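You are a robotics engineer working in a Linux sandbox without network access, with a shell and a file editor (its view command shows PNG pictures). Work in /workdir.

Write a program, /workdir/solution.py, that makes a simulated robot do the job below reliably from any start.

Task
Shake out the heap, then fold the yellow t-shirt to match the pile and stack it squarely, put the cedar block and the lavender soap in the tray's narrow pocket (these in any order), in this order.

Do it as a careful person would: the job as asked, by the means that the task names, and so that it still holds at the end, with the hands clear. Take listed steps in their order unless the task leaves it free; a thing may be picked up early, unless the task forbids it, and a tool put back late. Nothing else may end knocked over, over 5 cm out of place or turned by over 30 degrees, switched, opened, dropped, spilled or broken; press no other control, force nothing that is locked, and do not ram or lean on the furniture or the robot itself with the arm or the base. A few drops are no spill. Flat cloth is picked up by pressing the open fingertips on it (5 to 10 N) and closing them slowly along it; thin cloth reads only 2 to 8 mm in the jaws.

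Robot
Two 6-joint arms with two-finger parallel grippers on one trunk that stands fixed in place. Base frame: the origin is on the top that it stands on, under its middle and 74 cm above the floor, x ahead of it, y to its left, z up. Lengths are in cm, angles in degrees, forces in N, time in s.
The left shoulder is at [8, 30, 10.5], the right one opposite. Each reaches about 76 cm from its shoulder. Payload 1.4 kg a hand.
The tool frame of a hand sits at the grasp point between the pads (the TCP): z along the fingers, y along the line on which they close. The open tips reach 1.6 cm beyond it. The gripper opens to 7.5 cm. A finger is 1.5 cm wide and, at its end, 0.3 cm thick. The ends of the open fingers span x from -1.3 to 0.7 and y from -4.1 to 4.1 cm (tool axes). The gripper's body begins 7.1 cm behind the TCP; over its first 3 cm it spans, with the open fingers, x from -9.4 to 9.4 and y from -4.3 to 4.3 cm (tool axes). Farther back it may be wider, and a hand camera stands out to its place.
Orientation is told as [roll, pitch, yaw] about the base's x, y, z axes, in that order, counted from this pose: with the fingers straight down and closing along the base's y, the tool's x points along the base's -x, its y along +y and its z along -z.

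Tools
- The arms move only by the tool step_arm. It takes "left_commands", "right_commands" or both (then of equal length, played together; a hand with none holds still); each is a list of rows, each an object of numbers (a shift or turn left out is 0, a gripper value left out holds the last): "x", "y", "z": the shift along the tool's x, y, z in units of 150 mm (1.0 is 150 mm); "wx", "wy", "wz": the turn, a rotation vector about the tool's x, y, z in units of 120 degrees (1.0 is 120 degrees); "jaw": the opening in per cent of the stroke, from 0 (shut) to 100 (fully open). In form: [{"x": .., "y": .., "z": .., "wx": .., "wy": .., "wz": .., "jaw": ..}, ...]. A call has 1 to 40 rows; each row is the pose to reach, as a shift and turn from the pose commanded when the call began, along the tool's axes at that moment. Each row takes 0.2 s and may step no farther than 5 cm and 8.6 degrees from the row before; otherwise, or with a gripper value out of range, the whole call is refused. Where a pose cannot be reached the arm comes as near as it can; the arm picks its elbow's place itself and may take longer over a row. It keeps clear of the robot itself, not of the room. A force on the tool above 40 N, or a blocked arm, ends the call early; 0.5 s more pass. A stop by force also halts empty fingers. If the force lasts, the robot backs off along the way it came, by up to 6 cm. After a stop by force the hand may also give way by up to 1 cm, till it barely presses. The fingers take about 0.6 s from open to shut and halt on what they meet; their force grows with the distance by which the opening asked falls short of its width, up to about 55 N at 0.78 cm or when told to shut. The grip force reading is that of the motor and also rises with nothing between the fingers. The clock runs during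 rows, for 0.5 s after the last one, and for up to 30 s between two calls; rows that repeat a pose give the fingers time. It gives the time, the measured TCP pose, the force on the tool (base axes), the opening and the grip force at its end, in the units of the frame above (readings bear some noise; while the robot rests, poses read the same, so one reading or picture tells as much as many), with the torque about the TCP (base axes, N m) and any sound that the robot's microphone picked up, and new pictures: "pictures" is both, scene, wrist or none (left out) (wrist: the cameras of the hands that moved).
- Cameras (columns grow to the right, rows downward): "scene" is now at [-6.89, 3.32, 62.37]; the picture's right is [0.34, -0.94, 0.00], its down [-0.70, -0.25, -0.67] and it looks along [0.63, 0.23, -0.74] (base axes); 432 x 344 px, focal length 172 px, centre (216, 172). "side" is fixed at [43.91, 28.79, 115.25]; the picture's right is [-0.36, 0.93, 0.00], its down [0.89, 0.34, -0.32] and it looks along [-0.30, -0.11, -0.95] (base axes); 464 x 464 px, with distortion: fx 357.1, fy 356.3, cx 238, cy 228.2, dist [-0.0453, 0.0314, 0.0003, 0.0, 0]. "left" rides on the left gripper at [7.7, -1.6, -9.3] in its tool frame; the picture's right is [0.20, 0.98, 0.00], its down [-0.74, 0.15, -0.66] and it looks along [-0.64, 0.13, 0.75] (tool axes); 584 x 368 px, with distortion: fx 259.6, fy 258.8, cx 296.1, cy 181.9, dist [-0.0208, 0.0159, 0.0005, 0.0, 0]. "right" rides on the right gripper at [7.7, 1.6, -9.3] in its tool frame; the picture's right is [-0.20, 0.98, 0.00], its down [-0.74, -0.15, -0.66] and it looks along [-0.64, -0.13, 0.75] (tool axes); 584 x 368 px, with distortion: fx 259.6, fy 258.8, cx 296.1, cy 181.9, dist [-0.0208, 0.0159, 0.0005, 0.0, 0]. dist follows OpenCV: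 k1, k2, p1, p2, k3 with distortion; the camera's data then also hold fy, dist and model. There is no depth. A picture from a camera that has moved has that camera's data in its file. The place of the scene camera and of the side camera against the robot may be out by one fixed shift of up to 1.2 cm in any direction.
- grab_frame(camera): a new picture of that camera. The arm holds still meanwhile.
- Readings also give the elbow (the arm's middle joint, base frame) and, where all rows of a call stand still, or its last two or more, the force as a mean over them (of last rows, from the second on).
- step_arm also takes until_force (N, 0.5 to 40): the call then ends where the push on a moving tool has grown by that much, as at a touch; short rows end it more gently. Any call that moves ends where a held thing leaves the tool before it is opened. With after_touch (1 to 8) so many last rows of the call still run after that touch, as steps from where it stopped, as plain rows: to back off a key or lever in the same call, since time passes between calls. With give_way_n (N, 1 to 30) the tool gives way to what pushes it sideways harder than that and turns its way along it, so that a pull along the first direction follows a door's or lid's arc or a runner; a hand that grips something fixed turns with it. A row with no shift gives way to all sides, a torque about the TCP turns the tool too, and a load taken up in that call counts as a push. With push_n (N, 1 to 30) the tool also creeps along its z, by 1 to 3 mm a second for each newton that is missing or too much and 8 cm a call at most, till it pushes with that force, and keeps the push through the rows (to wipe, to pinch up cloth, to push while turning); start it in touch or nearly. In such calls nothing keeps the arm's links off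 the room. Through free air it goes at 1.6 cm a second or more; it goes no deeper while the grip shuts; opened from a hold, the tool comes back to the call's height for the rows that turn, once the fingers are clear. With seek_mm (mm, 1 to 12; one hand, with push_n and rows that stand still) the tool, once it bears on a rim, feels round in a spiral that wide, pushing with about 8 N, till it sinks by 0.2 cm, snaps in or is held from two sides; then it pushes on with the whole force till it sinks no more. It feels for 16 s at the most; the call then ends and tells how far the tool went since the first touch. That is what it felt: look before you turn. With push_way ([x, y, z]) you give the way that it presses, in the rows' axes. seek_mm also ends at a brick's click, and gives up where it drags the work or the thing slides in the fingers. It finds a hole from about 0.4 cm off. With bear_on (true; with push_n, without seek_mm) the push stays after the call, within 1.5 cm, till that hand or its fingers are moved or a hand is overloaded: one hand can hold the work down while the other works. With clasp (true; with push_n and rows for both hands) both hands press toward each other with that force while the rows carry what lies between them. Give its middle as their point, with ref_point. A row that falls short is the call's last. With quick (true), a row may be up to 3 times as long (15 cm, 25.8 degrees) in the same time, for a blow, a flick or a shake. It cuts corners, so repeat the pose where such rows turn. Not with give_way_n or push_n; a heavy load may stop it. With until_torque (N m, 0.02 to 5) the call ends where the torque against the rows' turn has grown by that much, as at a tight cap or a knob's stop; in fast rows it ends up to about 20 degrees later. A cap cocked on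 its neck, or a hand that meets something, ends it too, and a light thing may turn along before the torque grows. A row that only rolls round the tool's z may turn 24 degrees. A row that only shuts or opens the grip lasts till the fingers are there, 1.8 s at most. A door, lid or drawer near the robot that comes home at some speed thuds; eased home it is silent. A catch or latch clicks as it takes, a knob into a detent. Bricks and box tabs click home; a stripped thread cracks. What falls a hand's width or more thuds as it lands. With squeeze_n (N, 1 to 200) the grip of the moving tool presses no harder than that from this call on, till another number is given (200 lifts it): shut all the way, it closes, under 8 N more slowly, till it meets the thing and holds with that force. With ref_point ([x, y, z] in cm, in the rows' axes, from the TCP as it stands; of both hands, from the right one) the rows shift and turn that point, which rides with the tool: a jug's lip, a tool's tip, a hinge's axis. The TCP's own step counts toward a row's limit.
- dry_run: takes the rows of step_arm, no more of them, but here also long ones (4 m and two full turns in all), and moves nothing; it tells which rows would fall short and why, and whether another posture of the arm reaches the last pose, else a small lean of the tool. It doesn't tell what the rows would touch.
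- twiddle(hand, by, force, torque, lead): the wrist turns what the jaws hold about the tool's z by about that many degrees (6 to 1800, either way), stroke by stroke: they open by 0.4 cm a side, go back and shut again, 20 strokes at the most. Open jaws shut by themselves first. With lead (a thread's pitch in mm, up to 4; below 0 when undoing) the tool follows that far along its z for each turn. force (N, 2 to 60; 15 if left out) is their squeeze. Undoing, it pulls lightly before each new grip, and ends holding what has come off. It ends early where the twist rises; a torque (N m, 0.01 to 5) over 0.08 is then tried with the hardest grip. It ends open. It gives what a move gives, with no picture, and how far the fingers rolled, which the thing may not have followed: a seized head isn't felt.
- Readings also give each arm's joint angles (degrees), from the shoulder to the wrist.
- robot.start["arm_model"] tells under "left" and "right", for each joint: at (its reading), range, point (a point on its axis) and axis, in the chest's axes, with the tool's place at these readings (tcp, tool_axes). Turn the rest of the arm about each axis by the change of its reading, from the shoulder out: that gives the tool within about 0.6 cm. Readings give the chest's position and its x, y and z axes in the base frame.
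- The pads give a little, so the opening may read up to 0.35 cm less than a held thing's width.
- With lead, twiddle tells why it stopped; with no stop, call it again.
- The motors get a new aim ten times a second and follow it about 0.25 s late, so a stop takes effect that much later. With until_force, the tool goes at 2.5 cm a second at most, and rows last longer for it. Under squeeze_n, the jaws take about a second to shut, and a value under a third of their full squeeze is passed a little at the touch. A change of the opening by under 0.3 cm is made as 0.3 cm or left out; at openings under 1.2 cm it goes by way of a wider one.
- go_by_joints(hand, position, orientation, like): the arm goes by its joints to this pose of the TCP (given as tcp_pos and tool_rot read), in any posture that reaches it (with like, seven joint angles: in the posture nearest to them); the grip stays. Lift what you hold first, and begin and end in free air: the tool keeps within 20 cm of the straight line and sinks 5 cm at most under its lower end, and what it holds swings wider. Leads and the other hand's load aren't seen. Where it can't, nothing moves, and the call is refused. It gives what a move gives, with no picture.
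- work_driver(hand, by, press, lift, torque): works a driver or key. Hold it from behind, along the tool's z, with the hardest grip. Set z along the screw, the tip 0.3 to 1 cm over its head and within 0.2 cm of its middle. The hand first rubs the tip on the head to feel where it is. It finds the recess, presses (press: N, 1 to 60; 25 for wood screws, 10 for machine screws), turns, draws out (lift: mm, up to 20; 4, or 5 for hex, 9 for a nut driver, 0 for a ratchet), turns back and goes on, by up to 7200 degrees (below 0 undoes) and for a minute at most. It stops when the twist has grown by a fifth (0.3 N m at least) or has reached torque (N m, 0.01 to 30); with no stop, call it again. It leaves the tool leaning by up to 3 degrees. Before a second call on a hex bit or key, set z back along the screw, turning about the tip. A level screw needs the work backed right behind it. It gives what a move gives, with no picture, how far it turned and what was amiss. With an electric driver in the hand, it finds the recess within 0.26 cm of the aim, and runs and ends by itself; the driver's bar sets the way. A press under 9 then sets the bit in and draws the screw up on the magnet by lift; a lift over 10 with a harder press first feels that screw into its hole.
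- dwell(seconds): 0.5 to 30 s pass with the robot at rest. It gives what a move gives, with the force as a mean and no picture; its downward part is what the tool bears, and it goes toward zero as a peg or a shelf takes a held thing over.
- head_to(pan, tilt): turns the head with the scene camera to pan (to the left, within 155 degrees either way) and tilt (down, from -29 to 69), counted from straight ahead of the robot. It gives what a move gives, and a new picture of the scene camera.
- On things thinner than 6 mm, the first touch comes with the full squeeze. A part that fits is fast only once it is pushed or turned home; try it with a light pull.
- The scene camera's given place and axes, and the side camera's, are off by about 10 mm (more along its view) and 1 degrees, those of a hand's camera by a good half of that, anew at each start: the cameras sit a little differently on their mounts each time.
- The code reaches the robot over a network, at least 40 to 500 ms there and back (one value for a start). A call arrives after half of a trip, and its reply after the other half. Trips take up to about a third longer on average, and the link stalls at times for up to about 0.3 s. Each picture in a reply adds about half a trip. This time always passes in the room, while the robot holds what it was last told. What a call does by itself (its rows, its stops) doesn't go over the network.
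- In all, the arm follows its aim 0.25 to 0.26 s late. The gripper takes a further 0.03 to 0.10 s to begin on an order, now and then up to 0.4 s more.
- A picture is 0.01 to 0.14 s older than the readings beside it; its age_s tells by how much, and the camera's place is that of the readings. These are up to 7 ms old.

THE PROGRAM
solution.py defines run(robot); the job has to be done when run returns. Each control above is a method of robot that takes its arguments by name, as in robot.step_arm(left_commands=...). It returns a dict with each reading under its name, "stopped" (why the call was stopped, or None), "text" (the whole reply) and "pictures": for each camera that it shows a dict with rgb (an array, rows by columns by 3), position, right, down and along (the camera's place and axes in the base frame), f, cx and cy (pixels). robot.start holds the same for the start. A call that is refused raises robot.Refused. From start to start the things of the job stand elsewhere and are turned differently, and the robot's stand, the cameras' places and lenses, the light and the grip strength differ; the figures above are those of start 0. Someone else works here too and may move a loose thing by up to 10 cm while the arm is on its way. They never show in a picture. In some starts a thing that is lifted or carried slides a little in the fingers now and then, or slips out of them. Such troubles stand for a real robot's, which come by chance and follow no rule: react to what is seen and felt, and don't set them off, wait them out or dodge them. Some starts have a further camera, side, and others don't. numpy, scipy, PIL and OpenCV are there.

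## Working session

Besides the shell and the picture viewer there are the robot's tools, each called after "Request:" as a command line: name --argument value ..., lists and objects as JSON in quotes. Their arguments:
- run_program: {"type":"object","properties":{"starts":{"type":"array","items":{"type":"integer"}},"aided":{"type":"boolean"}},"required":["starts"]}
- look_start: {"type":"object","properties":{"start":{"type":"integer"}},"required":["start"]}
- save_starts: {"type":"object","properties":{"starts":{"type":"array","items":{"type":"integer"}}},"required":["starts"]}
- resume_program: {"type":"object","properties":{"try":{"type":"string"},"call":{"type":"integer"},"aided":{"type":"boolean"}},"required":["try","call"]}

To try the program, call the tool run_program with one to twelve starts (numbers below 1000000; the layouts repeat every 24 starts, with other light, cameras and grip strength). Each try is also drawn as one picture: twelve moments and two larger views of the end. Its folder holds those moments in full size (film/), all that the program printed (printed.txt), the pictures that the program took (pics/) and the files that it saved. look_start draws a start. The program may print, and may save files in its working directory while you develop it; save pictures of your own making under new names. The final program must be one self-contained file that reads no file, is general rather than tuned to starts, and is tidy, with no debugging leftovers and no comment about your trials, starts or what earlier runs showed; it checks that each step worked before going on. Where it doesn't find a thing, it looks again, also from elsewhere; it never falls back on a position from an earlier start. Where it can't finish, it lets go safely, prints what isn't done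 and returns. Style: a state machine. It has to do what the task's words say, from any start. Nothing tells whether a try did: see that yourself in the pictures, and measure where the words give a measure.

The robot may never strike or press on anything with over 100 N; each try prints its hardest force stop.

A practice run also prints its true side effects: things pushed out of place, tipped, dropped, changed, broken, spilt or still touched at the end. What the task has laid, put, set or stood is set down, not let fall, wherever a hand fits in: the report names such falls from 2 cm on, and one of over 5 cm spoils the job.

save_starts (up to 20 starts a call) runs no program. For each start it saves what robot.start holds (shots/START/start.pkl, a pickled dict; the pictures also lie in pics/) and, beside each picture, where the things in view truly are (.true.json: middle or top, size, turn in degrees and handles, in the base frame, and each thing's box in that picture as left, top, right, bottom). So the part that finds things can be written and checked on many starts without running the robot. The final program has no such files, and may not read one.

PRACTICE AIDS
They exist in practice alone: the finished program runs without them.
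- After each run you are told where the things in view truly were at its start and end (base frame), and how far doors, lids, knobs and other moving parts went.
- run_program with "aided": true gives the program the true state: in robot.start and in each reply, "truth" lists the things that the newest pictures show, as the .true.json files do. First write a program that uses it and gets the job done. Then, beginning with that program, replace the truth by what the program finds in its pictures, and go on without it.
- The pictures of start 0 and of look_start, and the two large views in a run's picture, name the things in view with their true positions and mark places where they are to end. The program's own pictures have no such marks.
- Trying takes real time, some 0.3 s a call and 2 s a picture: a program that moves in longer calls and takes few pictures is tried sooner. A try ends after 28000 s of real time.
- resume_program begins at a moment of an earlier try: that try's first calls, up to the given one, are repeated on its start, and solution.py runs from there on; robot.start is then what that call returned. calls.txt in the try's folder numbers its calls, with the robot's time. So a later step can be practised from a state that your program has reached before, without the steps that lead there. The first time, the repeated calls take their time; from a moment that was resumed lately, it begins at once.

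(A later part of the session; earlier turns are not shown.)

```bash
cd /workdir; cat src/e_job.py
```

```text
# ---------------------------------------------------------------- the job

WATCH, TRAY_WATCH = (0, 56), (52, 46)                   # head pan and tilt for the work area and the tray's place
ASIDE = {hand: pose((24, 42 * SIDE[hand]), 15) for hand in HANDS}
PRESS = 0.7                                             # a TCP aim this low presses the tips on the table
GRASP = 1.9                                             # TCP height for the block and the soap
TRAY, RIM, FLOOR = vec(35.0, 25.5), 2.6, 0.4            # the tray's length and width, its rim's and floor's height
POCKET = -14.2                                          # the narrow pocket, along the tray from its middle
PILE, PILE_TOP = vec(22.9, 18.9), 4.7
HANDOVER = vec(28, 4)                                   # where both hands reach the table at ease
V = {}

# Two hands only a folded shirt's width apart must splay to keep their wrists and cameras clear of each other.
# Share of the way, height, then yaw, pitch and roll of the left and of the right hand.
HALF_FOLD = ((0.0, PRESS, (5, -25, 0), (30, 33, 0)),
             (0.12, 9, (0, -20, -15), (20, 33, 8)),
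             (0.48, 15, (-10, -12, -25), (10, 30, 8)),
             (0.85, 10, (-30, 0, -35), (6, 10, 0)),
             (1.0, 3.9, (-30, 12, -38), (4, 0, -6)))
SPLAY = {"take": ((10, -25, -8), (22, 24, 0)), "lift": ((-5, -20, -30), (10, 30, 0)),
         "turn": ((-15, 0, -35), (-5, 33, 5)), "near": ((-20, 10, -35), (-5, 30, 5)),
         "lower": ((-20, -10, -20), (-10, 28, 5)), "lay": ((-8, -25, 8), (-5, 25, 0))}


def closing_yaw(direction, near):
    """The yaw closest to `near` at which the fingers close along this direction."""
    return near + wrapped(bearing(direction) + 90 - near, 180)


def leaning(upright, towards, angle):
    """The pose with the fingers pointing that far towards a direction."""
    return upright + angle * vec(0, 0, 0, 0, heading(upright[3]) @ towards, heading(upright[3] + 90) @ towards)


def shifted(poses, x=0.0, y=0.0, z=0.0):
    return {hand: one + (x, y, z, 0, 0, 0) for hand, one in poses.items()}


def abreast(middle, z, direction, span, splay):
    """Both hands' poses on a line of this direction, the left one ahead on it."""
    return {hand: by_tips(hand, pose(middle + SIDE[hand] * span / 2 * heading(direction), z, direction + yaw, pitch, roll))
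            for hand, (yaw, pitch, roll) in zip(HANDS, splay)}


def arc(starts, ends, rise=0.8):
    """The way on which held points turn over a fold line to these poses."""
    way = []
    for angle in np.linspace(0, np.pi, 7)[1:]:
        way.append({hand: starts[hand] + (ends[hand] - starts[hand]) * (1 - np.cos(angle)) / 2 for hand in ends})
        for hand, end in ends.items():
            radius = np.linalg.norm((end - starts[hand])[:2]) / 2
            way[-1][hand][2] = 2.2 + (end[2] - 2.2) * angle / np.pi + rise * radius * np.sin(angle)
    return way


class Job:
    def __init__(self, robot):
        self.robot, self.arms = robot, Arms(robot)
        self.size = PILE
        self.body = 31.3
        self.head, self.home, self.stowed = None, None, []

    # ---- looking

    def look(self, head=WATCH):
        """The newest picture from the head, turned this way."""
        if head != self.head:
            self.arms.call("head_to", pan=head[0], tilt=head[1])
        elif "scene" not in self.arms.reading["pictures"]:
            self.arms.call("grab_frame", camera="scene")
        self.head = head
        return self.arms.reading["pictures"]["scene"]

    def view(self, z=0.5):
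        return Plan(Picture(self.look(), self.mount), (-4, max(self.front + 1.5, 50)), (self.right, 42), z, self.tint)

    def tray_view(self):
        """The tray's place at the far left, with the left arm swung out of the way."""
        self.move("left").travel({"left": pose((27, -10), 16, -30)}).wait(1).play()
        return Plan(Picture(self.look(TRAY_WATCH), self.mount), (-12, self.front + 4), (26, 84), RIM, self.tint)

    def shirt(self, z=0.5):
        plan = self.view(z)
        parts = plan.blobs(plan.opened((plan.likeness("shirt") > 0.5) & (plan.x < self.front + 1.5), 0.3), 40)
        if not parts:
            raise Trouble("the shirt is not in view")
        return plan, ndimage.binary_fill_holes(parts[0])

    def find_pile(self, plan, give=0.0):
        like = plan.likeness("pile", 30)
        parts = plan.blobs(plan.closed(plan.opened(like > 0.5, 0.8), 3), 150)
        if not parts:
            raise Trouble("the pile is not in view")
        rough = plan.box(like, plan.points(parts[0]).mean(0), 0, PILE, (RIM, PILE_TOP), 5, 24)
        return plan.box(like, rough.middle, rough.yaw, PILE, (RIM, PILE_TOP), 2.5, 5, give)

    def find_tray(self, plan, middle, yaw):
        like = np.clip(np.hypot(plan.red, plan.blue) / 0.2, 0, 1)
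        rough = plan.box(like, middle, yaw, TRAY, (0, RIM), 6, 15)
        return plan.box(like, rough.middle, rough.yaw, TRAY, (0, RIM), 1.5, 3)

    def find(self, name):
        """The middle of the block or the soap on the table, and the yaw of its length."""
        plan = self.view(1.0)
        table = (plan.x < self.front - 0.3) & (plan.y > self.right + 0.3) & (np.hypot(plan.x, plan.y) > 6)
        found = small_things(plan, name, table)
        if not found or found[0][0] > 2.6:
            raise Trouble("the %s is not in view" % name)
        return found[0][1:]

    # ---- moving

    def move(self, *hands):
        return Motion(self.arms, hands or HANDS)

    def aside(self, motion):
        """Ends the motion with its hands out of the head camera's way."""
        hands = list(motion.rows)
        if not motion.travel({hand: ASIDE[hand] for hand in hands}).wait(1).play("scene"):
            for hand in hands:
                self.move(hand).by(x=1.5, z=max(12 - self.arms.pose[hand][2], 1)).play()
        for hand in self.arms.unsure & set(hands):
            self.arms.pose[hand] = ASIDE[hand]
            self.arms.settle(hand)

    def first_reachable(self, hand, poses):
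        for end in poses:
            low = np.array([end, end + (0, 0, 2.5, 0, 0, 0)])
            way = [np.r_[max(end[0], 26), end[1], 12, end[3:]], np.r_[end[:2], 11, end[3:]], end]
            if joint_margin(hand, low[:, :3], plain_axes(low)).min() > 3 and self.arms.can_reach({hand: way}):
                return end
        raise Trouble("the %s hand finds no way to its place" % hand)

    def grip_pose(self, hand, place, direction, near):
        pitches = (0, 10, 20, 30) if place[0] > 20 else (0, -15, -30, 10, 20)
        return self.first_reachable(hand, [pose(place, PRESS, closing_yaw(direction, near) + turn, pitch)
                                           for turn in (0, 20, -20, 40, -40, 60, -60, 180, -180) for pitch in pitches])

    def pinch(self, grips, gap=4.0, height=8.0, first=None):
        motion = self.move(*grips).jaw(gap)
        if first:
            motion.travel(first)
        motion.travel(shifted(grips, z=height)).wait(1).to(shifted(grips, z=2.8)).to(shifted(grips, z=1.3))
        if not motion.to(grips).wait(2).shut(4).play():
            raise Trouble("the hands did not get to the shirt")
        if min(self.arms.opening(hand) for hand in grips) < 0.08:
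            raise Trouble("the fingers caught no cloth")

    def let_go(self, *hands, gap=3.0):
        self.aside(self.move(*hands).jaw(gap).wait(4).by(z=3, speed=12).by(z=7))

    def carry(self, motion, pictures=None):
        if not motion.play(pictures):
            print("A hand fell short of its way.")
        if min(self.arms.opening(hand) for hand in motion.rows) < 0.05:
            raise Trouble("the shirt slipped from the fingers")

    def shake(self, motion):
        for _ in range(2):
            motion.by(z=-11, speed=60).wait(1).by(z=11, speed=60).wait(1)
        return motion

    def follow(self, way, speed=16):
        motion = self.move(*way[0])
        for poses in way:
            motion.to(poses, speed)
        self.carry(motion.wait(1), V.get("snap"))

    def take(self, hand, name, by_ends=False, pitches=(0, -15, 15, 30)):
        """Picks up a small thing; gives the angle from the hand's yaw to the thing's length."""
        place, along = self.find(name)
        yaws = [wrapped(along + turn) for turn in ((90, -90) if by_ends else (0, 180, 90, -90))]
        yaws = sorted(yaws, key=lambda yaw: abs(yaw) + 50 * (yaws.index(yaw) > 1))
        grip = self.first_reachable(hand, [pose(place, GRASP, yaw + off, pitch) for off in (0, 20, -20, 30, -30)
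                                           for pitch in pitches for yaw in yaws])
        angle = wrapped(along - grip[3], 180)
        self.move(hand).jaw(7.5).travel({hand: grip + (0, 0, 9, 0, 0, 0)}).wait(1).play("wrist")
        picture, window = Picture(self.arms.reading["pictures"][hand]), [(middle - 9, middle + 9) for middle in place]
        plan = Plan(picture, *window, 1.0, Plan(picture, *window, 1.0).greenest())
        seen = small_things(plan, name, plan.seen)
        print("take", name, place.round(1), along, [(round(a, 1), b.round(1), c) for a, b, c in seen[:2]])
        if not seen or np.linalg.norm(seen[0][1] - place) > 2.5 or abs(wrapped(seen[0][2] - along, 180)) > 25:
            raise Trouble("the %s is no longer where it was" % name)
        self.move(hand).to({hand: grip + (0, 0, 3, 0, 0, 0)}).to({hand: grip}, 10).wait(1).jaw(0).wait(6).play(squeeze_n=V.get("squeeze", 35))
        if abs(self.arms.opening(hand) - THINGS[name][int(abs(angle) < 45)]) > 0.6:
            raise Trouble("the fingers missed the %s" % name)
        return angle

    def bring(self, hand, way, speed=20):
        """Carries the held thing through these poses."""
        held, motion = self.arms.opening(hand), self.move(hand)
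        for one in way:
            motion.to({hand: one}, speed)
        if not motion.wait(2).play() or self.arms.opening(hand) < held - 1:
            raise Trouble("a thing slipped from the %s hand" % hand)

    def put(self, hand, place, yaws):
        """Carries the held thing low over the table and sets it down."""
        start, low = self.arms.pose[hand], vec(0, 0, 2.8, 0, 0, 0)
        end = self.first_reachable(hand, [pose(place, GRASP, yaw, start[4]) for yaw in yaws])
        self.bring(hand, [start + low, end + low, end + low / 3, end])
        self.let_go(hand, gap=min(self.arms.opening(hand) + 2, 7.5))

    def slide_tray(self, tray, places, yaw):
        """Takes the tray by the rim of its right side and slides its middle through these places."""
        handle = lambda middle, turn, out=0.0: pose(middle + 1.5 * heading(turn) - (TRAY[1] / 2 - 0.25 + out) * heading(turn + 90), 2.4, turn)
        wide = handle(tray.middle, tray.yaw, 0.7)
        self.move("left").jaw(4.2).travel({"left": wide + (0, 0, 11, 0, 0, 0)}).wait(1).to({"left": wide}, 15).wait(2).play()
        if self.arms.measured("left")[0][2] > 3.6:
            raise Trouble("the fingers did not get round the tray's rim")
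        self.move("left").jaw(0).to({"left": handle(tray.middle, tray.yaw)}).wait(5).play(squeeze_n=200)
        if not 0.2 < self.arms.opening("left") < 1.0:
            raise Trouble("the fingers missed the tray's rim")
        motion = self.move("left")
        for place in places:
            motion.to({"left": handle(place, yaw)}, 12)
        goal = motion.pose["left"]
        motion.wait(2).play()
        lag = goal[:2] - self.arms.measured("left")[0][:2]
        self.move("left").by(*lag, speed=6).wait(2).to({"left": goal}).jaw(3).wait(4).by(z=11).play()

    # ---- states

    def survey(self):
        self.move().by(z=4).to(ASIDE, 50).play()
        for hand in HANDS:
            self.arms.settle(hand)
        self.mount, self.tint, self.front, self.right = calibrate(self.look())
        return V.get("state", "clear_area")

    def clear_area(self):
        y = max(self.right + 4.5, -35)
        for name, x in (("block", min(self.front - 4, 36)), ("soap", 26)):
            if self.find(name)[0][1] > -30:
                self.take("right", name)
                self.put("right", (x, y), (0, 45, 90, -45))
        self.move("right").wait(1).play("scene", squeeze_n=200)
        return "shake_out"

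    def shake_out(self):
        plan, mask = self.shirt()
        tips = opposite_tips(resampled(plan.outline(mask)), plan.eye)
        across = unit(tips[0][0] - tips[1][0])
        grips = {}
        for hand, (tip, outward, _) in zip(HANDS, tips):
            outward = unit(outward + SIDE[hand] * across)
            grips[hand] = self.grip_pose(hand, tip - 1.4 * outward, outward, 20 * -SIDE[hand])
        self.pinch(grips, height=11)
        both = lambda x, z, span: {hand: pose((x, 5 + SIDE[hand] * span / 2), z, -SIDE[hand] * 30) for hand in HANDS}
        hem = min(self.front - 5, 37)
        self.carry(self.shake(self.move().by(z=10).to(both(self.front + 2, 36, 44), 35)))
        self.carry(self.move().to(both(self.front, 27, 44)).to(both(hem - V.get("trail", 15), 26, 43))
                   .to({"left": pose((21, 23), 5, 0), "right": pose((max(hem - 22, 16), -17), 6, 10)}))
        self.move().jaw(4, ["left"]).wait(4).by(z=3).to({"left": pose((22, 24), 15), "right": pose((19, -23), 8, 10)}).play()
        self.aside(self.move("left"))
        return "spread"

    def spread(self):
        plan, mask = self.shirt()
        ring = resampled(plan.outline(mask))
        corner, outward, _ = max(corners(ring), key=lambda c: c[0] @ heading(-30))
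        turn, near, left_yaw = {"diag": (0, 45, 45), "y": (-45, 0, 55), "x": (45, -70, -10)}[V.get("hem", "diag")]
        grip = self.grip_pose("left", corner - 1.7 * outward, heading(bearing(outward) + turn), near)
        print("corner", corner, bearing(outward), grip)
        self.pinch({"left": grip}, first={"left": pose((34, 20), 14, grip[3] / 2)})
        right_yaw, lead, span = V.get("y2", 70), V.get("lead", 9), V.get("span", 30.5)
        both = lambda x, z, ahead, above: {"left": pose((x, span - 11.5), z, left_yaw), "right": pose((x - ahead, -11.5), z + above, right_yaw)}
        out = self.front + 4
        self.carry(self.shake(self.move().by(z=10).to(both(out, 28, 0, lead), 35)))
        self.carry(self.move().to(both(out, 8, 0, lead)).to(both(out - 8, 6, lead - 1, 2))
                   .to(both(23, 4, lead, 0)).to(both(18, 2.6, lead, 0)).wait(1), "scene")
        return "fold_near"

    def fold_near(self):
        flap, starts, ends = (self.body - self.size[1]) / 2, dict(self.arms.pose), {}
        for hand, beyond in zip(HANDS, (-1.2, V.get("lead", 9) - 1.2)):
            end = pose(starts[hand][:2] + (2 * (flap + beyond) - V.get("bend", 0.5), 0), 2.7, starts[hand][3])
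            ends[hand] = leaning(end, vec(-1, 0), V.get("tilt", 20))
        self.follow(arc(starts, ends))
        self.let_go()
        return "draw_in"

    def draw_in(self):
        plan, mask = self.shirt()
        points = plan.points(mask)
        normal, edge = side_line(points, vec(-1, 0), (-18, 12))
        along = -left_of(normal)
        band = points[np.abs(points @ normal - edge + 2) < 0.6] @ along
        goal = float(np.clip(self.front - 36, 11, 16))
        grips, ends = {}, {}
        for hand, end in zip(HANDS, (band.max(), band.min())):
            if V.get("draw") == "side":
                inset, back = 1.2, 5
                place = (edge - inset) * normal + (end - SIDE[hand] * back) * along
                grips[hand] = pose(place, PRESS, closing_yaw(normal, -90 * SIDE[hand]))
            else:
                inset, back = 2.0, 1.3
                place = (edge - inset) * normal + (end - SIDE[hand] * back) * along
                grips[hand] = pose(place, PRESS, closing_yaw(along, 0))
        span = np.linalg.norm((grips["left"] - grips["right"])[:2])
        for hand in HANDS:
            yaw = -90 * SIDE[hand] if V.get("draw") == "side" else 0
            ends[hand] = pose((max(goal + inset, 14.5 if yaw else 0), V.get("mid", -2) + SIDE[hand] * span / 2), 2.4, yaw)
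        self.pinch(grips)
        self.carry(self.move().by(z=2.2).to(ends, 15).wait(1))
        self.let_go()
        return "fold_far"

    def fold_far(self):
        plan, mask = self.shirt()
        points, ring = plan.points(mask), resampled(plan.outline(mask))
        normal, edge = side_line(points, vec(-1, 0), (-16, 14))
        out, along = -normal, -left_of(normal)
        line = self.size[1] - edge
        hem = ring[(ring @ (out + along)).argmax()]
        cuff = ring[(ring @ (out - 0.4 * along)).argmax()]
        grips, ends = {}, {}
        for hand, tip in zip(HANDS, (hem, cuff)):
            if V.get("far", "x") == "x":
                place = tip - V.get("deep", 0.7) * out - SIDE[hand] * 1.3 * along
                yaw = closing_yaw(out, -90 * SIDE[hand])
            else:
                place = tip - 1.2 * out - SIDE[hand] * 1.0 * along
                yaw = closing_yaw(along, 0)
            place = place - max(0, place[0] - self.front + 2.2) * out
            grips[hand] = pose(place, PRESS, yaw)
            end = pose(place - (2 * (place @ out - line) - V.get("bend", 0.5)) * out, 3.0, yaw)
            ends[hand] = leaning(end, out, V.get("tilt", 20))
        self.pinch(grips)
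        self.follow(arc(grips, ends))
        self.let_go()
        return "fold_half"

    def fold_half(self):
        plan, mask = self.shirt(1.0)
        points = plan.points(mask)
        near, far = side_line(points, vec(-1, 0), (-14, 16))[0], side_line(points, vec(1, 0), (-16, 14))[0]
        out = unit(far - near)
        along = left_of(out)
        collar, hem = np.quantile(points @ along, (0.002, 0.998))
        sides = lambda low, high: np.quantile(points[(points @ along > low) & (points @ along < high)] @ out, (0.995, 0.005))
        drift = sides(collar + 5, collar + 12).mean() - sides(hem - 5, hem).mean()
        line, ear = collar + V.get("length", 21.5) - 0.7, 2.6
        starts, ends = {}, {}
        for hand, side in zip(HANDS, sides(hem - 5, hem)):
            across = side - SIDE[hand] * 1.5
            reach = (points[np.abs(points @ out - across) < 0.6] @ along).max()
            starts[hand] = across * out + (reach - 0.9) * along
            ends[hand] = (across + drift) * out + (2 * line - reach + ear + V.get("bulge", 1.0)) * along
        way = [{hand: by_tips(hand, pose(starts[hand] + share * (ends[hand] - starts[hand]), z, bearing(out) + yaw, pitch, roll))
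                for hand, (yaw, pitch, roll) in zip(HANDS, angles)} for share, z, *angles in HALF_FOLD]
        print("half", collar, hem, drift, starts, ends)
        self.pinch(way[0], gap=3.6, height=5, first={"right": way[0]["right"] + (5, -16, 9, 0, 0, 0), "left": way[0]["left"] + (5, 8, 9, 0, 0, 0)})
        self.follow(way[1:], 20)
        self.move().jaw(2.5).wait(3).by(y=-2.3, speed=10).play()
        self.move().by(x=0.5, z=4, speed=12).play()
        self.aside(self.move().to({"left": pose((36, 2), 15, -20), "right": pose((21, -21), 13)}))
        return "fetch_tray"

    def fetch_tray(self):
        plan = self.tray_view()
        pile = self.find_pile(plan, 3)
        self.home = self.find_tray(plan, pile.middle - 3.4 * heading(pile.yaw), pile.yaw)
        print("far", pile, self.home)
        lane = max(self.home.middle[0], 31)
        self.slide_tray(self.home, [vec(lane, self.home.middle[1]), vec(lane, 20), vec(30, 16)], 0)
        self.aside(self.move("left"))
        return "stack"

    def stack(self):
        plan = self.view(RIM)
        pile = self.find_pile(plan)
        self.tray = self.find_tray(plan, pile.middle - 3.4 * heading(pile.yaw), pile.yaw)
        print("mid", pile, self.find_pile(plan, 3), self.tray)
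        plan, mask = self.shirt(1.8)
        points = plan.points(mask)
        middle = points.mean(0)
        normal, edge = side_line(points, vec(0, 1), (-middle[0] - 7, -middle[0] + 7))
        out = -left_of(normal)
        sides = np.quantile(points[points @ normal > edge - 6] @ out, (0.005, 0.995))
        length = edge - np.quantile(points @ normal, 0.002)
        span, fold, turn = np.ptp(sides) - 3.2, sides.mean() * out + (edge - V.get("inset", 1.0)) * normal, bearing(out)
        print("packet", length, np.ptp(sides), fold, turn)
        grips = abreast(fold, PRESS, turn, span, SPLAY["take"])
        self.pinch(grips, gap=V.get("gap", 4.6), height=7, first={"right": grips["right"] + (5, -10, 10, 0, 0, 0), "left": grips["left"] + (5, 10, 13, 0, 0, 0)})
        span += V.get("taut", 0.8)
        hang = length - 1.5
        over = lambda s, h, splay: abreast(pile.middle + s * heading(pile.yaw), PILE_TOP + TIPS + h, pile.yaw + 90, span, SPLAY[splay])
        high = PILE_TOP + TIPS + hang + 1
        self.follow([abreast(fold + (1, -2), 9, turn, span, SPLAY["take"]), abreast(fold + (3, -7), 18, 10, span, SPLAY["lift"]),
                     abreast(vec(25, -11), high, 30, span, SPLAY["lift"]), abreast(vec(22, -2), high, 70, span, SPLAY["turn"]),
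                     over(-14.5, hang + 1, "near")], 16)
        last = length / 2 - V.get("ear", 1.8)
        self.follow([over(-12.5, hang - 2, "near"), over(-9, hang - 3, "near"), over(0, 9.5, "lower"), over(last - 2.5, 3.8, "lay"),
                     over(last, 2, "lay")], 12)
        motion = self.move().jaw(4).wait(3).by(x=3.5, z=0.5, speed=10).by(z=5)
        self.aside(motion.to({"left": pose((38, 30), 15, 30), "right": pose((38, -8), 15, 40)}))
        return "return_tray"

    def return_tray(self):
        tray = self.find_tray(self.view(RIM), self.tray.middle, self.tray.yaw)
        lane = max(self.home.middle[0], 31)
        self.slide_tray(tray, [vec(lane, tray.middle[1] + 4), vec(lane, self.home.middle[1]), self.home.middle], self.home.yaw)
        self.tray = self.find_tray(self.tray_view(), self.home.middle, self.home.yaw)
        print("back", tray, self.tray)
        self.aside(self.move("left"))
        return "stow"

    def stow(self):
        waiting = [name for name in THINGS if name not in self.stowed]
        if not waiting:
            return None
        name = waiting[0]
        place, along = self.find(name)
        if place[1] < HANDOVER[1] - 10:
            angle = self.take("right", name)
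            self.put("right", HANDOVER, [wrapped(90 - angle - 30, 180) + 30])
            return "stow"
        lean = 15
        self.take("left", name, by_ends=True, pitches=(lean,))
        onward, start = heading(self.tray.yaw), self.arms.pose["left"]
        floor = self.arms.measured("left")[0][2] + FLOOR
        pocket = self.tray.middle + POCKET * onward
        spot = pocket + (6 - 9 * len(self.stowed)) * left_of(onward)
        gate = pocket - 17 * left_of(onward)
        at = lambda place, lift: pose(place, GRASP + lift, self.tray.yaw, lean)
        if gate[1] > 39:
            way = [start + (0, 0, 2.8, 0, 0, 0), at((26, 30), 2.8), at((21, gate[1] - 1), 3.5), at(gate, 4.5)]
        else:
            way = [start + (0, 0, 2.8, 0, 0, 0), at((28, 20), 2.8), at((27, 27), 10.5), at((25, 38), 10.5), at(pocket + (0, 4), 10.5)]
        self.bring("left", way + [at(spot, 4.5)])
        self.arms.call("grab_frame", camera="left")
        for shift in (0, 1.2, -1.2):
            self.bring("left", [at(spot + shift * onward, 4), at(spot + shift * onward, FLOOR - 0.1)], 8)
            if self.arms.measured("left")[0][2] < floor + 0.9:
                break
        self.move("left").jaw(self.arms.opening("left") + 1.5).wait(4).by(z=4, speed=10).by(z=7).play("wrist")
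        self.aside(self.move("left"))
        self.stowed.append(name)
        return "stow"


def run(robot):
    job, state = Job(robot), "survey"
    while state:
        state = getattr(job, state)()
```

```bash
cd /workdir; cat dev/mock2.py dev/mock.py dev/gapcheck.py dev/wrap.py dev/t_chk.py dev/bulk.py
```

```text
"""Mock with drawn pictures: python3 mock2.py START  (checks logic, row limits, reach)"""
import sys; sys.path.insert(0,'/workdir/dev')
from mock import *
import cv2, cam
def shape(state,front):
    # polygons in base frame
    hx=min(front-5,37)
    if state=='spread': return [(hx,19.6),(hx,-11.6),(hx-26,-11.6),(hx-26,-17),(hx-34,-15),(hx-34,24),(hx-26,26),(hx-26,19.6)]
    if state=='fold_near': return [(15,23.5),(15,-3),(9,-6),(9,-13),(15,-16),(26,-19),(36,-19),(46,-16),(54,-13),(52,-6),(46.3,-3),(46.3,23.5)]
    if state=='draw_in': return [(21,23.5),(21,-17),(26,-19),(36,-19),(46,-16),(54,-13),(52,-6),(46.3,-3),(46.3,23.5)]
    g=float(os.environ.get('GX',np.clip(front-36,11,16))); dy=float(os.environ.get('DY',0))
    if state=='fold_far': return [(g,20),(g,-21),(g+5,-22.5),(g+15,-22.5),(g+25,-20),(g+33,-16),(g+31,-9),(g+25.3,-6),(g+25.3,20)]
    if state=='fold_half': return [(g,20+dy),(g,-22+dy),(g+18,-22+dy),(g+18,20+dy)]
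    if state in('stack','flip'): return [(g,0),(g,-22),(g+19,-22),(g+19,0)]
class M2(Mock):
    def __init__(s,i):
        Mock.__init__(s,i); s.pic=cam.load('/workdir/runs/009_start13/pics/003_scene.png')
    def reply(s,pics=()):
        s.st['stopped']=None
        r=Mock.reply(s,[p for p in pics if p!='scene'])
        if 'scene' in pics:
            fr=sys._getframe(1);names=[];job=None
            while fr:
                if type(fr.f_locals.get('self')).__name__=='Job': names.append(fr.f_code.co_name); job=fr.f_locals['self']; G=fr.f_globals
                fr=fr.f_back
            r['pictures']['scene']=s.pic
            if job is not None and not hasattr(job,'_patched'):
                job._patched=True; job.take=lambda *a,**k:0; view=job.view
                def v(*a,**k):
                    fr=sys._getframe(1);names=[]
                    while fr:
                        if fr.f_locals.get('self') is job: names.append(fr.f_code.co_name)
                        fr=fr.f_back
                    poly=shape(names[-1],job.front)
                    if poly:
                        P=G['Picture'](s.pic,job.mount); im=s.pic['rgb'].copy()
                        col=im[tuple(P.pixels([20,-12,0])[::-1].astype(int))].astype(float)
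                        cv2.fillPoly(im,[P.pixels([(10,40,0),(52,40,0),(52,-40,0),(10,-40,0)]).astype(np.int32)],col.tolist())
                        cv2.fillPoly(im,[(P.pixels(np.c_[poly,np.full(len(poly),.5)])*8).astype(np.int32)],np.clip(col*np.exp([.29,0,-.57])*1.2,0,255).tolist(),shift=3)
                        job.arms.reading=dict(job.arms.reading,pictures={'scene':dict(s.pic,rgb=im)})
                    return view(*a,**k)
                job.view=v
        return r
    def grab_frame(s,camera): return {'pictures':s.reply([camera])['pictures'],'text':''}
    def step_arm(s,**k):
        r=Mock.step_arm(s,**k); r['left_finger_force']=r['right_finger_force']=50; return r
    def dry_run(s,**k): return {'text':'ok'}
if __name__=='__main__':
    i=int(sys.argv[1]);d=f'/tmp/mock_start{i}';os.makedirs(d,exist_ok=True);os.chdir(d)
    if os.path.exists('log.txt'): os.remove('log.txt')
    m=M2(i);runpy.run_path(sys.argv[2] if len(sys.argv)>2 else '/workdir/solution.py')['run'](m);print('mock time',m.st['time_s'])
"""Kinematics-only stand-in for the robot: python3 mock.py START [program]"""
import sys,pickle,json,glob,runpy,os,copy,numpy as np
sys.path.insert(0,'/workdir/dev')
from kin import *
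class Refused(Exception): pass
class Mock:
    Refused=Refused
    def __init__(s,i):
        s.start=pickle.load(open(f'/workdir/shots/{i%24}/start.pkl','rb'))
        s.start['truth']=json.load(open(f'/workdir/shots/{i%24}/pics/000_side.true.json'))['things']
        s.st={k:v for k,v in s.start.items() if k not in('pictures','arm_model')};s.st['text']=''
        s.cmd={h:(np.array(s.st[h+'_tcp_pos']),rpy(*s.st[h+'_tool_rot'])) for h in ARM}
        s.q={h:ARM[h].q0.copy() for h in ARM}
    def reply(s,pics=()):
        for h in ARM:
            p,R,_,_=ARM[h].fk(s.q[h]);s.st[h+'_tcp_pos']=[round(float(x),2) for x in p];s.st[h+'_tool_rot']=[round(float(x),1) for x in torpy(R)]
            q=list(s.q[h]);s.st[h+'_joint angles']=q[:2]+[0]+q[2:]
        s.st['time_s']=round(s.st['time_s'],1)
        return dict(s.st,pictures={c:s.start['pictures'][c] for c in pics})
    def step_arm(s,left_commands=None,right_commands=None,pictures=None,quick=False,**k):
        m=3 if quick else 1;moved=[]
        for h,rows in(('left',left_commands),('right',right_commands)):
            if not rows: continue
            moved.append(h);assert len(rows)<=40
            p0,R0=s.cmd[h];pp,Rp=p0,R0;worst=0
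            for r in rows:
                p=p0+R0@np.array([r.get(a,0) for a in'xyz'])*15;R=R0@Rot.from_rotvec(np.radians([120*r.get(a,0) for a in('wx','wy','wz')])).as_matrix()
                if np.linalg.norm(p-pp)>5*m or np.degrees(Rot.from_matrix(Rp.T@R).magnitude())>8.6*m: raise Refused('row too long')
                s.q[h],e=ARM[h].ik(p,R,s.q[h]);pp,Rp=p,R
                if e>max(.3,worst): worst=e;w=(p,torpy(R),s.q[h])
                if 'jaw' in r: s.st[h+'_opening']=max(.5,r['jaw']*.075)
            if worst: print('MOCK: falls short',h,round(worst,1),*w,file=sys.stderr)
            s.cmd[h]=(pp,Rp);n=len(rows)
        s.st['time_s']+=n*.2+.7
        return s.reply({None:[],'none':[],'scene':['scene'],'wrist':moved,'both':['scene']+moved}[pictures])
    def go_by_joints(s,hand,position,orientation,like=None):
        q,e=ARM[hand].ik(np.array(position),rpy(*orientation),s.q[hand],200)
        if e>.1: raise Refused(f'no way {q} {e}')
        s.q[hand]=q;s.cmd[hand]=(np.array(position),rpy(*orientation));s.st['time_s']+=1.5;return s.reply()
    def head_to(s,pan,tilt): s.st['time_s']+=1.2;return s.reply(['scene'])
    def grab_frame(s,camera): return s.reply([camera])
    def dwell(s,seconds): s.st['time_s']+=seconds;return s.reply()
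if __name__=='__main__':
    i=int(sys.argv[1]);d=f'/tmp/mock_start{i}';os.makedirs(d,exist_ok=True);os.chdir(d)
    m=Mock(i);runpy.run_path(sys.argv[2] if len(sys.argv)>2 else '/workdir/solution.py')['run'](m);print('mock time',m.st['time_s'])
exec(open('/workdir/dev/bulk.py').read())
_step=Arms.step
def step(self, rows, **o):
    n=len(next(iter(rows.values())))
    B=[bulk(h,*(map(np.array,zip(*[r[:2] for r in rows[h]])) if h in rows else (np.tile(self.aim[h][0],(n,1)),np.tile(self.aim[h][1],(n,1,1))))) for h in HANDS]
    g=room(*B); own=np.minimum(*[np.minimum(room(b[:,14:],b[:,:7]),room(b,POLE)) for b in B])
    if g.min()<3 or own.min()<0.5: print('   gap %.1f row %d own %.1f row %d of %d'%(g.min(),g.argmin(),own.min(),own.argmin(),n))
    return _step(self,rows,**o)
Arms.step=step
"""Development harness: logs calls and truth, takes side pictures."""
import glob,os,time,traceback,builtins,numpy as np
def log(*a):
    with open('log.txt','a') as f: builtins.print(*a,file=f)
def number(): return int(os.getcwd().split('start')[-1].split('_')[0])
class Logged:
    def __init__(s,r,side=True): s.r=r;s.start=r.start;s.Refused=r.Refused;s.n=0;s.t0=time.time();s.side=side;s.truth={};s.take(r.start);s.job=None
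    def take(s,r):
        for t in r.get('truth') or []:
            if t['name']!='folded t-shirt' or t['centre'][2]>2.5: s.truth[t['name']]=t
    def __getattr__(s,name):
        def f(**k):
            r=getattr(s.r,name)(**k); s.n+=1; s.take(r)
            import sys; fr=sys._getframe(1); names=[]
            while fr:
                if isinstance(fr.f_locals.get('self'),s.Job) and not fr.f_code.co_name.startswith('<'): names.append(fr.f_code.co_name)
                fr=fr.f_back
            if name=='dry_run':
                pass
                if 'fall short' in r['text']: log('   dry',' / '.join(l[:110] for l in r['text'].replace('hand would fall short','').replace('the arm would meet','').split('\n') if 'row' in l))
                return r
            line=f"[{s.n}] {name[:4]} {'/'.join(names[::-1])} t={r.get('time_s')} real={time.time()-s.t0:.0f}"+(' STOP:'+str(r['stopped']) if r.get('stopped') else '')
            for h in('left','right'):
                if k.get(h+'_commands') or k.get('hand')==h:
                    line+=f" | {h[0]} {np.round(r[h+'_tcp_pos'],1).tolist()} {np.round(r[h+'_tool_rot']).astype(int).tolist()} F{np.round(r[h+'_contact_force']).astype(int).tolist()} o{r[h+'_opening']} g{r[h+'_finger_force']:.0f}"
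            if name!='grab_frame': log(line.replace(', ',','))
            for l in r.get('text','').split('\n'):
                if l and (not l.startswith(('taken','time_s','left','right','chest','head')) or ' hand ' in l): log('   >',l[:260])
            if s.side and 'scene' in r['pictures'] and s.n>4 and names[-1] not in('survey','clear_area'):
                r2=s.r.grab_frame(camera='side'); s.n+=1; s.take(r2)
                t=s.truth.get('yellow t-shirt')
                if t: log('   shirt',str([t.get('own_corners'),'neck',t.get('neck'),'open',t.get('lies_open'),'top',t.get('top_z')]).replace(' ',''))
            return r
        return f
def load(robot,**k):
    G={}
    for f in sorted(glob.glob('/workdir/src/[a-z]_*.py')): exec(compile(open(f).read(),f,'exec'),G)
    G['print']=log
    R=Logged(robot,**k); R.Job=G['Job']; return G,R
def safe(f):
    def g(robot):
        try: f(robot)
        except Exception as e: log(traceback.format_exc()); builtins.print('EXC',repr(e)[:200])
    return g
from t_opt import *
from limit import limit
def rep2(ways,A):
    for w in ways:
        P=[dense(np.c_[w[k][:,:3],A[:,k]+np.c_[w[k][:,3],0*A[:,k,:2]]]) for k in(0,1)]
        l,r=ev('left',P[0]),ev('right',P[1]); a,b=l[1],r[1]
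        D=np.linalg.norm(a[:,:,None,:3]-b[:,None,:,:3],axis=-1)-a[:,:,None,3]-b[:,None,:,3]
        cam=np.isin(N,['cam','rod']); C=cam[:,None]|cam[None]; up=(np.array(N)=='upper')[:,None]&(np.array(N)=='wrist')[None]
        f=lambda v:'%.1f@%.1f'%(v.min(),v.argmin()/3)
        print('cam',f(D[:,C].min(1)),'upper',f(D[:,up].min(1)),'rest',f(D[:,~C&~up].min(1)),'own',f(P[1][:,0]-limit(P[1][:,1:])+9*(P[1][:,2]>13)),'jm',f(np.minimum(l[3],r[3])),'ownL',f(l[2]))
if __name__=='__main__':
  ways=[]
  for x,dy in((12.5,0),(12.5,2),(12.5,-2),(16,1),(16,-2)):
    ys=np.array([15,10,-2,-14,-19.5,-23.5])+dy; zs=[2.4,10,15.5,11,4,4]
    ways.append([np.c_[np.full(6,x+d),ys,zs,np.zeros(6)] for d in(17.5,1.4)])
  A=np.array([[(15,-28,0),(20,22,0)],[(5,-27,-15),(20,22,5)],[(-5,-25,-25),(15,18,5)],[(-20,-22,-25),(10,8,0)],[(-30,-20,-25),(6,0,-5)],[(-30,-20,-30),(6,-5,-8)]],float)
  rep2(ways,A); report(ways[:1],A)
  ways=[]
  for x,dy,px,py in((12.5,0,32.7,15.5),(12.5,-2,31.5,17),(16,1,34,14.5),(12.5,2,32,14)):
    M=np.array([(x+9.45,-4+dy,2.4,0),(x+10.5,-6+dy,9,0),(x+12,-11+dy,18,10),(25,-12+dy,26,30),(22,-2,27.5,70),(px-14,py,26.5,90),(px-8,py,24,90),(px+2,py,17,90),(px+7.5,py,9.5,90),(px+9.5,py,8,90),(px+13.5,py,8.5,90)])
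    ways.append([np.c_[M[:,:2]+s*8.1*np.array([heading(a) for a in M[:,3]]),M[:,2:]] for s in(1,-1)])
  A=[[(10,-25,0),(22,24,0)],[(5,-25,-15),(20,26,0)],[(-5,-20,-30),(10,30,0)],[(-10,-10,-35),(0,33,5)],[(-15,0,-35),(-5,33,5)],[(-20,10,-35),(-5,30,5)],[(-20,0,-30),(-10,30,5)],[(-20,-10,-20),(-10,28,5)],[(-10,-22,0),(-8,25,0)],[(-8,-25,8),(-5,25,0)],[(-8,-25,8),(-5,25,0)]]
  rep2(ways,np.array(A,float))
HAND_BULK = np.array([(-4.4, 0, -13.5, 3.5), (-4.4, 0, -10.5, 3.6), (-4.4, 2, -8.3, 3), (-4.4, -2, -8.3, 3),
                      (-6.9, 0, -8.3, 2.8), (-1.9, 0, -8.3, 2.8), (-2.5, 0, -5, 2.8), (-0.8, 0, -1.5, 2.2),
                      (2, 0, -9.2, 1.3), (5, 0, -9.5, 1.3), (8.4, 0, -9.7, 2.4)])
POLE = np.array([(-0.275 * z, 0, z, 5.0 if z < 6 else 2.5) for z in range(0, 60, 4)])
def bulk(hand, places, axes):
    """The arm's body as balls (x, y, z, radius), from its base to its fingers, for each of several poses."""
    swing, lift, elbow, bend = posture(hand, places, axes).T[:4, :, None]
    way = lambda angle: np.c_[np.sin(angle) * np.cos(swing), np.sin(angle) * np.sin(swing), np.cos(angle)]
    root = SHOULDER[hand] + 2 * way(0 * lift + np.pi / 2)
    knee = root + UPPER_ARM * way(lift)
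    hump, cuff = knee + 5 * way(lift + elbow - np.pi / 2), knee + FOREARM * way(lift + elbow)
    wrist = cuff + WRIST * way(lift + elbow + bend)
    links = [(0 * root + SHOULDER[hand] - (0, 0, 7), root, 4.6, 2), (root + 5 * way(lift), knee - 4 * way(lift), 3.3, 5),
             (knee, hump + 2 * way(lift + elbow), 4.8, 2), (hump + 6 * way(lift + elbow), cuff, 3.7, 5),
             (wrist, wrist + 7 * way(lift + elbow + bend - np.pi / 2), 3.6, 3)]
    balls = [np.c_[a + share * (b - a), np.full(len(a), radius)] for a, b, radius, count in links
             for share in np.linspace(0, 1, count)]
    balls += [np.c_[places + axes @ ball[:3], np.full(len(places), ball[3])] for ball in HAND_BULK]
    return np.stack(balls, 1)


def room(first, second):
    """The least gap between two sets of balls."""
    apart = np.linalg.norm(first[..., :, None, :3] - second[..., None, :, :3], axis=-1)
    return (apart - first[..., :, None, 3] - second[..., None, :, 3]).min((-1, -2))
```

```bash
cd /workdir; cat dev/strip.py dev/zoom.py dev/sheet.py; ls runs | tail -30; cat runs/015_start196/calls.txt | tail -30
```

```text
"""strip.py RUNDIR cam x0 x1 y0 y1 z scale ncol [first] : ortho views of all pictures of a camera"""
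import sys,glob
from cam import *
d,c=sys.argv[1:3]; x0,x1,y0,y1,z,S=map(float,sys.argv[3:9]); n=int(sys.argv[9]); sl=eval('slice(%s)'%sys.argv[10].replace(':',',')) if len(sys.argv)>10 else slice(None)
L=[]
for f in sorted(glob.glob(f'/workdir/runs/{d}/pics/*_{c}.png'))[sl]:
    a=ortho(load(f),(x0,x1),(y0,y1),S,z,False); cv2.putText(a,f.split('/')[-1][:3],(3,14),0,.5,(0,255,255),1); L.append(a)
cv2.imwrite('/workdir/out/a.png',grid(L,n))
"""zoom.py NCOL SCALE HALF run/pic:x,y,z ... : ortho close-ups"""
import sys
from cam import *
n,S,H=int(sys.argv[1]),float(sys.argv[2]),float(sys.argv[3]); L=[]
for a in sys.argv[4:]:
    f,c=a.split(':'); r,p=f.split('/'); x,y,z=map(float,c.split(','))
    im=ortho(load(f'/workdir/runs/{r}/pics/{p}.png'),(x-H,x+H),(y-H,y+H),S,z,False); cv2.putText(im,r[-3:]+' '+p,(3,14),0,.5,(0,255,255),1); L.append(im)
cv2.imwrite('/workdir/out/a.png',grid(L,n))
"""sheet.py RUN cam cols(comma list of indices or all) starts...  -> out/a.png ; ortho views with state names"""
import sys,glob,re
from cam import *
run,c,cols=sys.argv[1],sys.argv[2],sys.argv[3];L=[];S=float(__import__('os').environ.get('S',4.6))
rows=[]
for s in sys.argv[4:]:
    F=sorted(glob.glob(f'/workdir/runs/{run}_start{s}/pics/*_{c}.png'))[1:]
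    idx=range(len(F)) if cols=='all' else [int(i) for i in cols.split(',')]
    row=[]
    for i in idx:
        if -len(F)<=i<len(F):
            a=ortho(load(F[i]),xr=(2,58),yr=(-28,36),s=S,gridl=False);cv2.putText(a,f'{s} {F[i].split("/")[-1][:3]}',(3,14),0,.5,(0,255,255),1);row.append(a)
        else: row.append(np.zeros((10,10,3),np.uint8))
    rows.append(row)
n=int(__import__('os').environ.get('N',0)) or max(map(len,rows))
for r in rows: L+=r+[np.zeros((10,10,3),np.uint8)]*(-len(r)%n)
cv2.imwrite('/workdir/out/a.png',grid(L,n))
014_start246
014_start284
014_start37
014_start61
014_start85
015_start108
015_start123
015_start13
015_start152
015_start182
015_start196
015_start218
015_start24
015_start246
015_start284
015_start59
015_start81
016_start196
017_start196
018_start196
019_start196
020_start109
020_start13
020_start133
020_start157
020_start181
020_start205
020_start37
020_start61
020_start85
60 115.8 s step_arm
61 119.4 s step_arm
62 119.8 s grab_frame
63 130.4 s step_arm
64 138.1 s step_arm
65 140.3 s step_arm
66 143.9 s step_arm
67 144.3 s grab_frame
68 150.7 s step_arm
69 155.1 s step_arm
70 159.1 s step_arm
71 159.4 s grab_frame
72 159.9 s dry_run
73 160.1 s dry_run
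74 160.4 s dry_run
75 160.6 s dry_run
76 160.9 s dry_run
77 161.2 s dry_run
78 161.4 s dry_run
79 161.7 s dry_run
80 161.9 s dry_run
81 162.2 s dry_run
82 162.5 s dry_run
83 162.7 s dry_run
84 163.0 s dry_run
85 163.2 s dry_run
86 163.5 s dry_run
87 163.8 s dry_run
88 164.1 s dry_run
89 164.3 s dry_run
```

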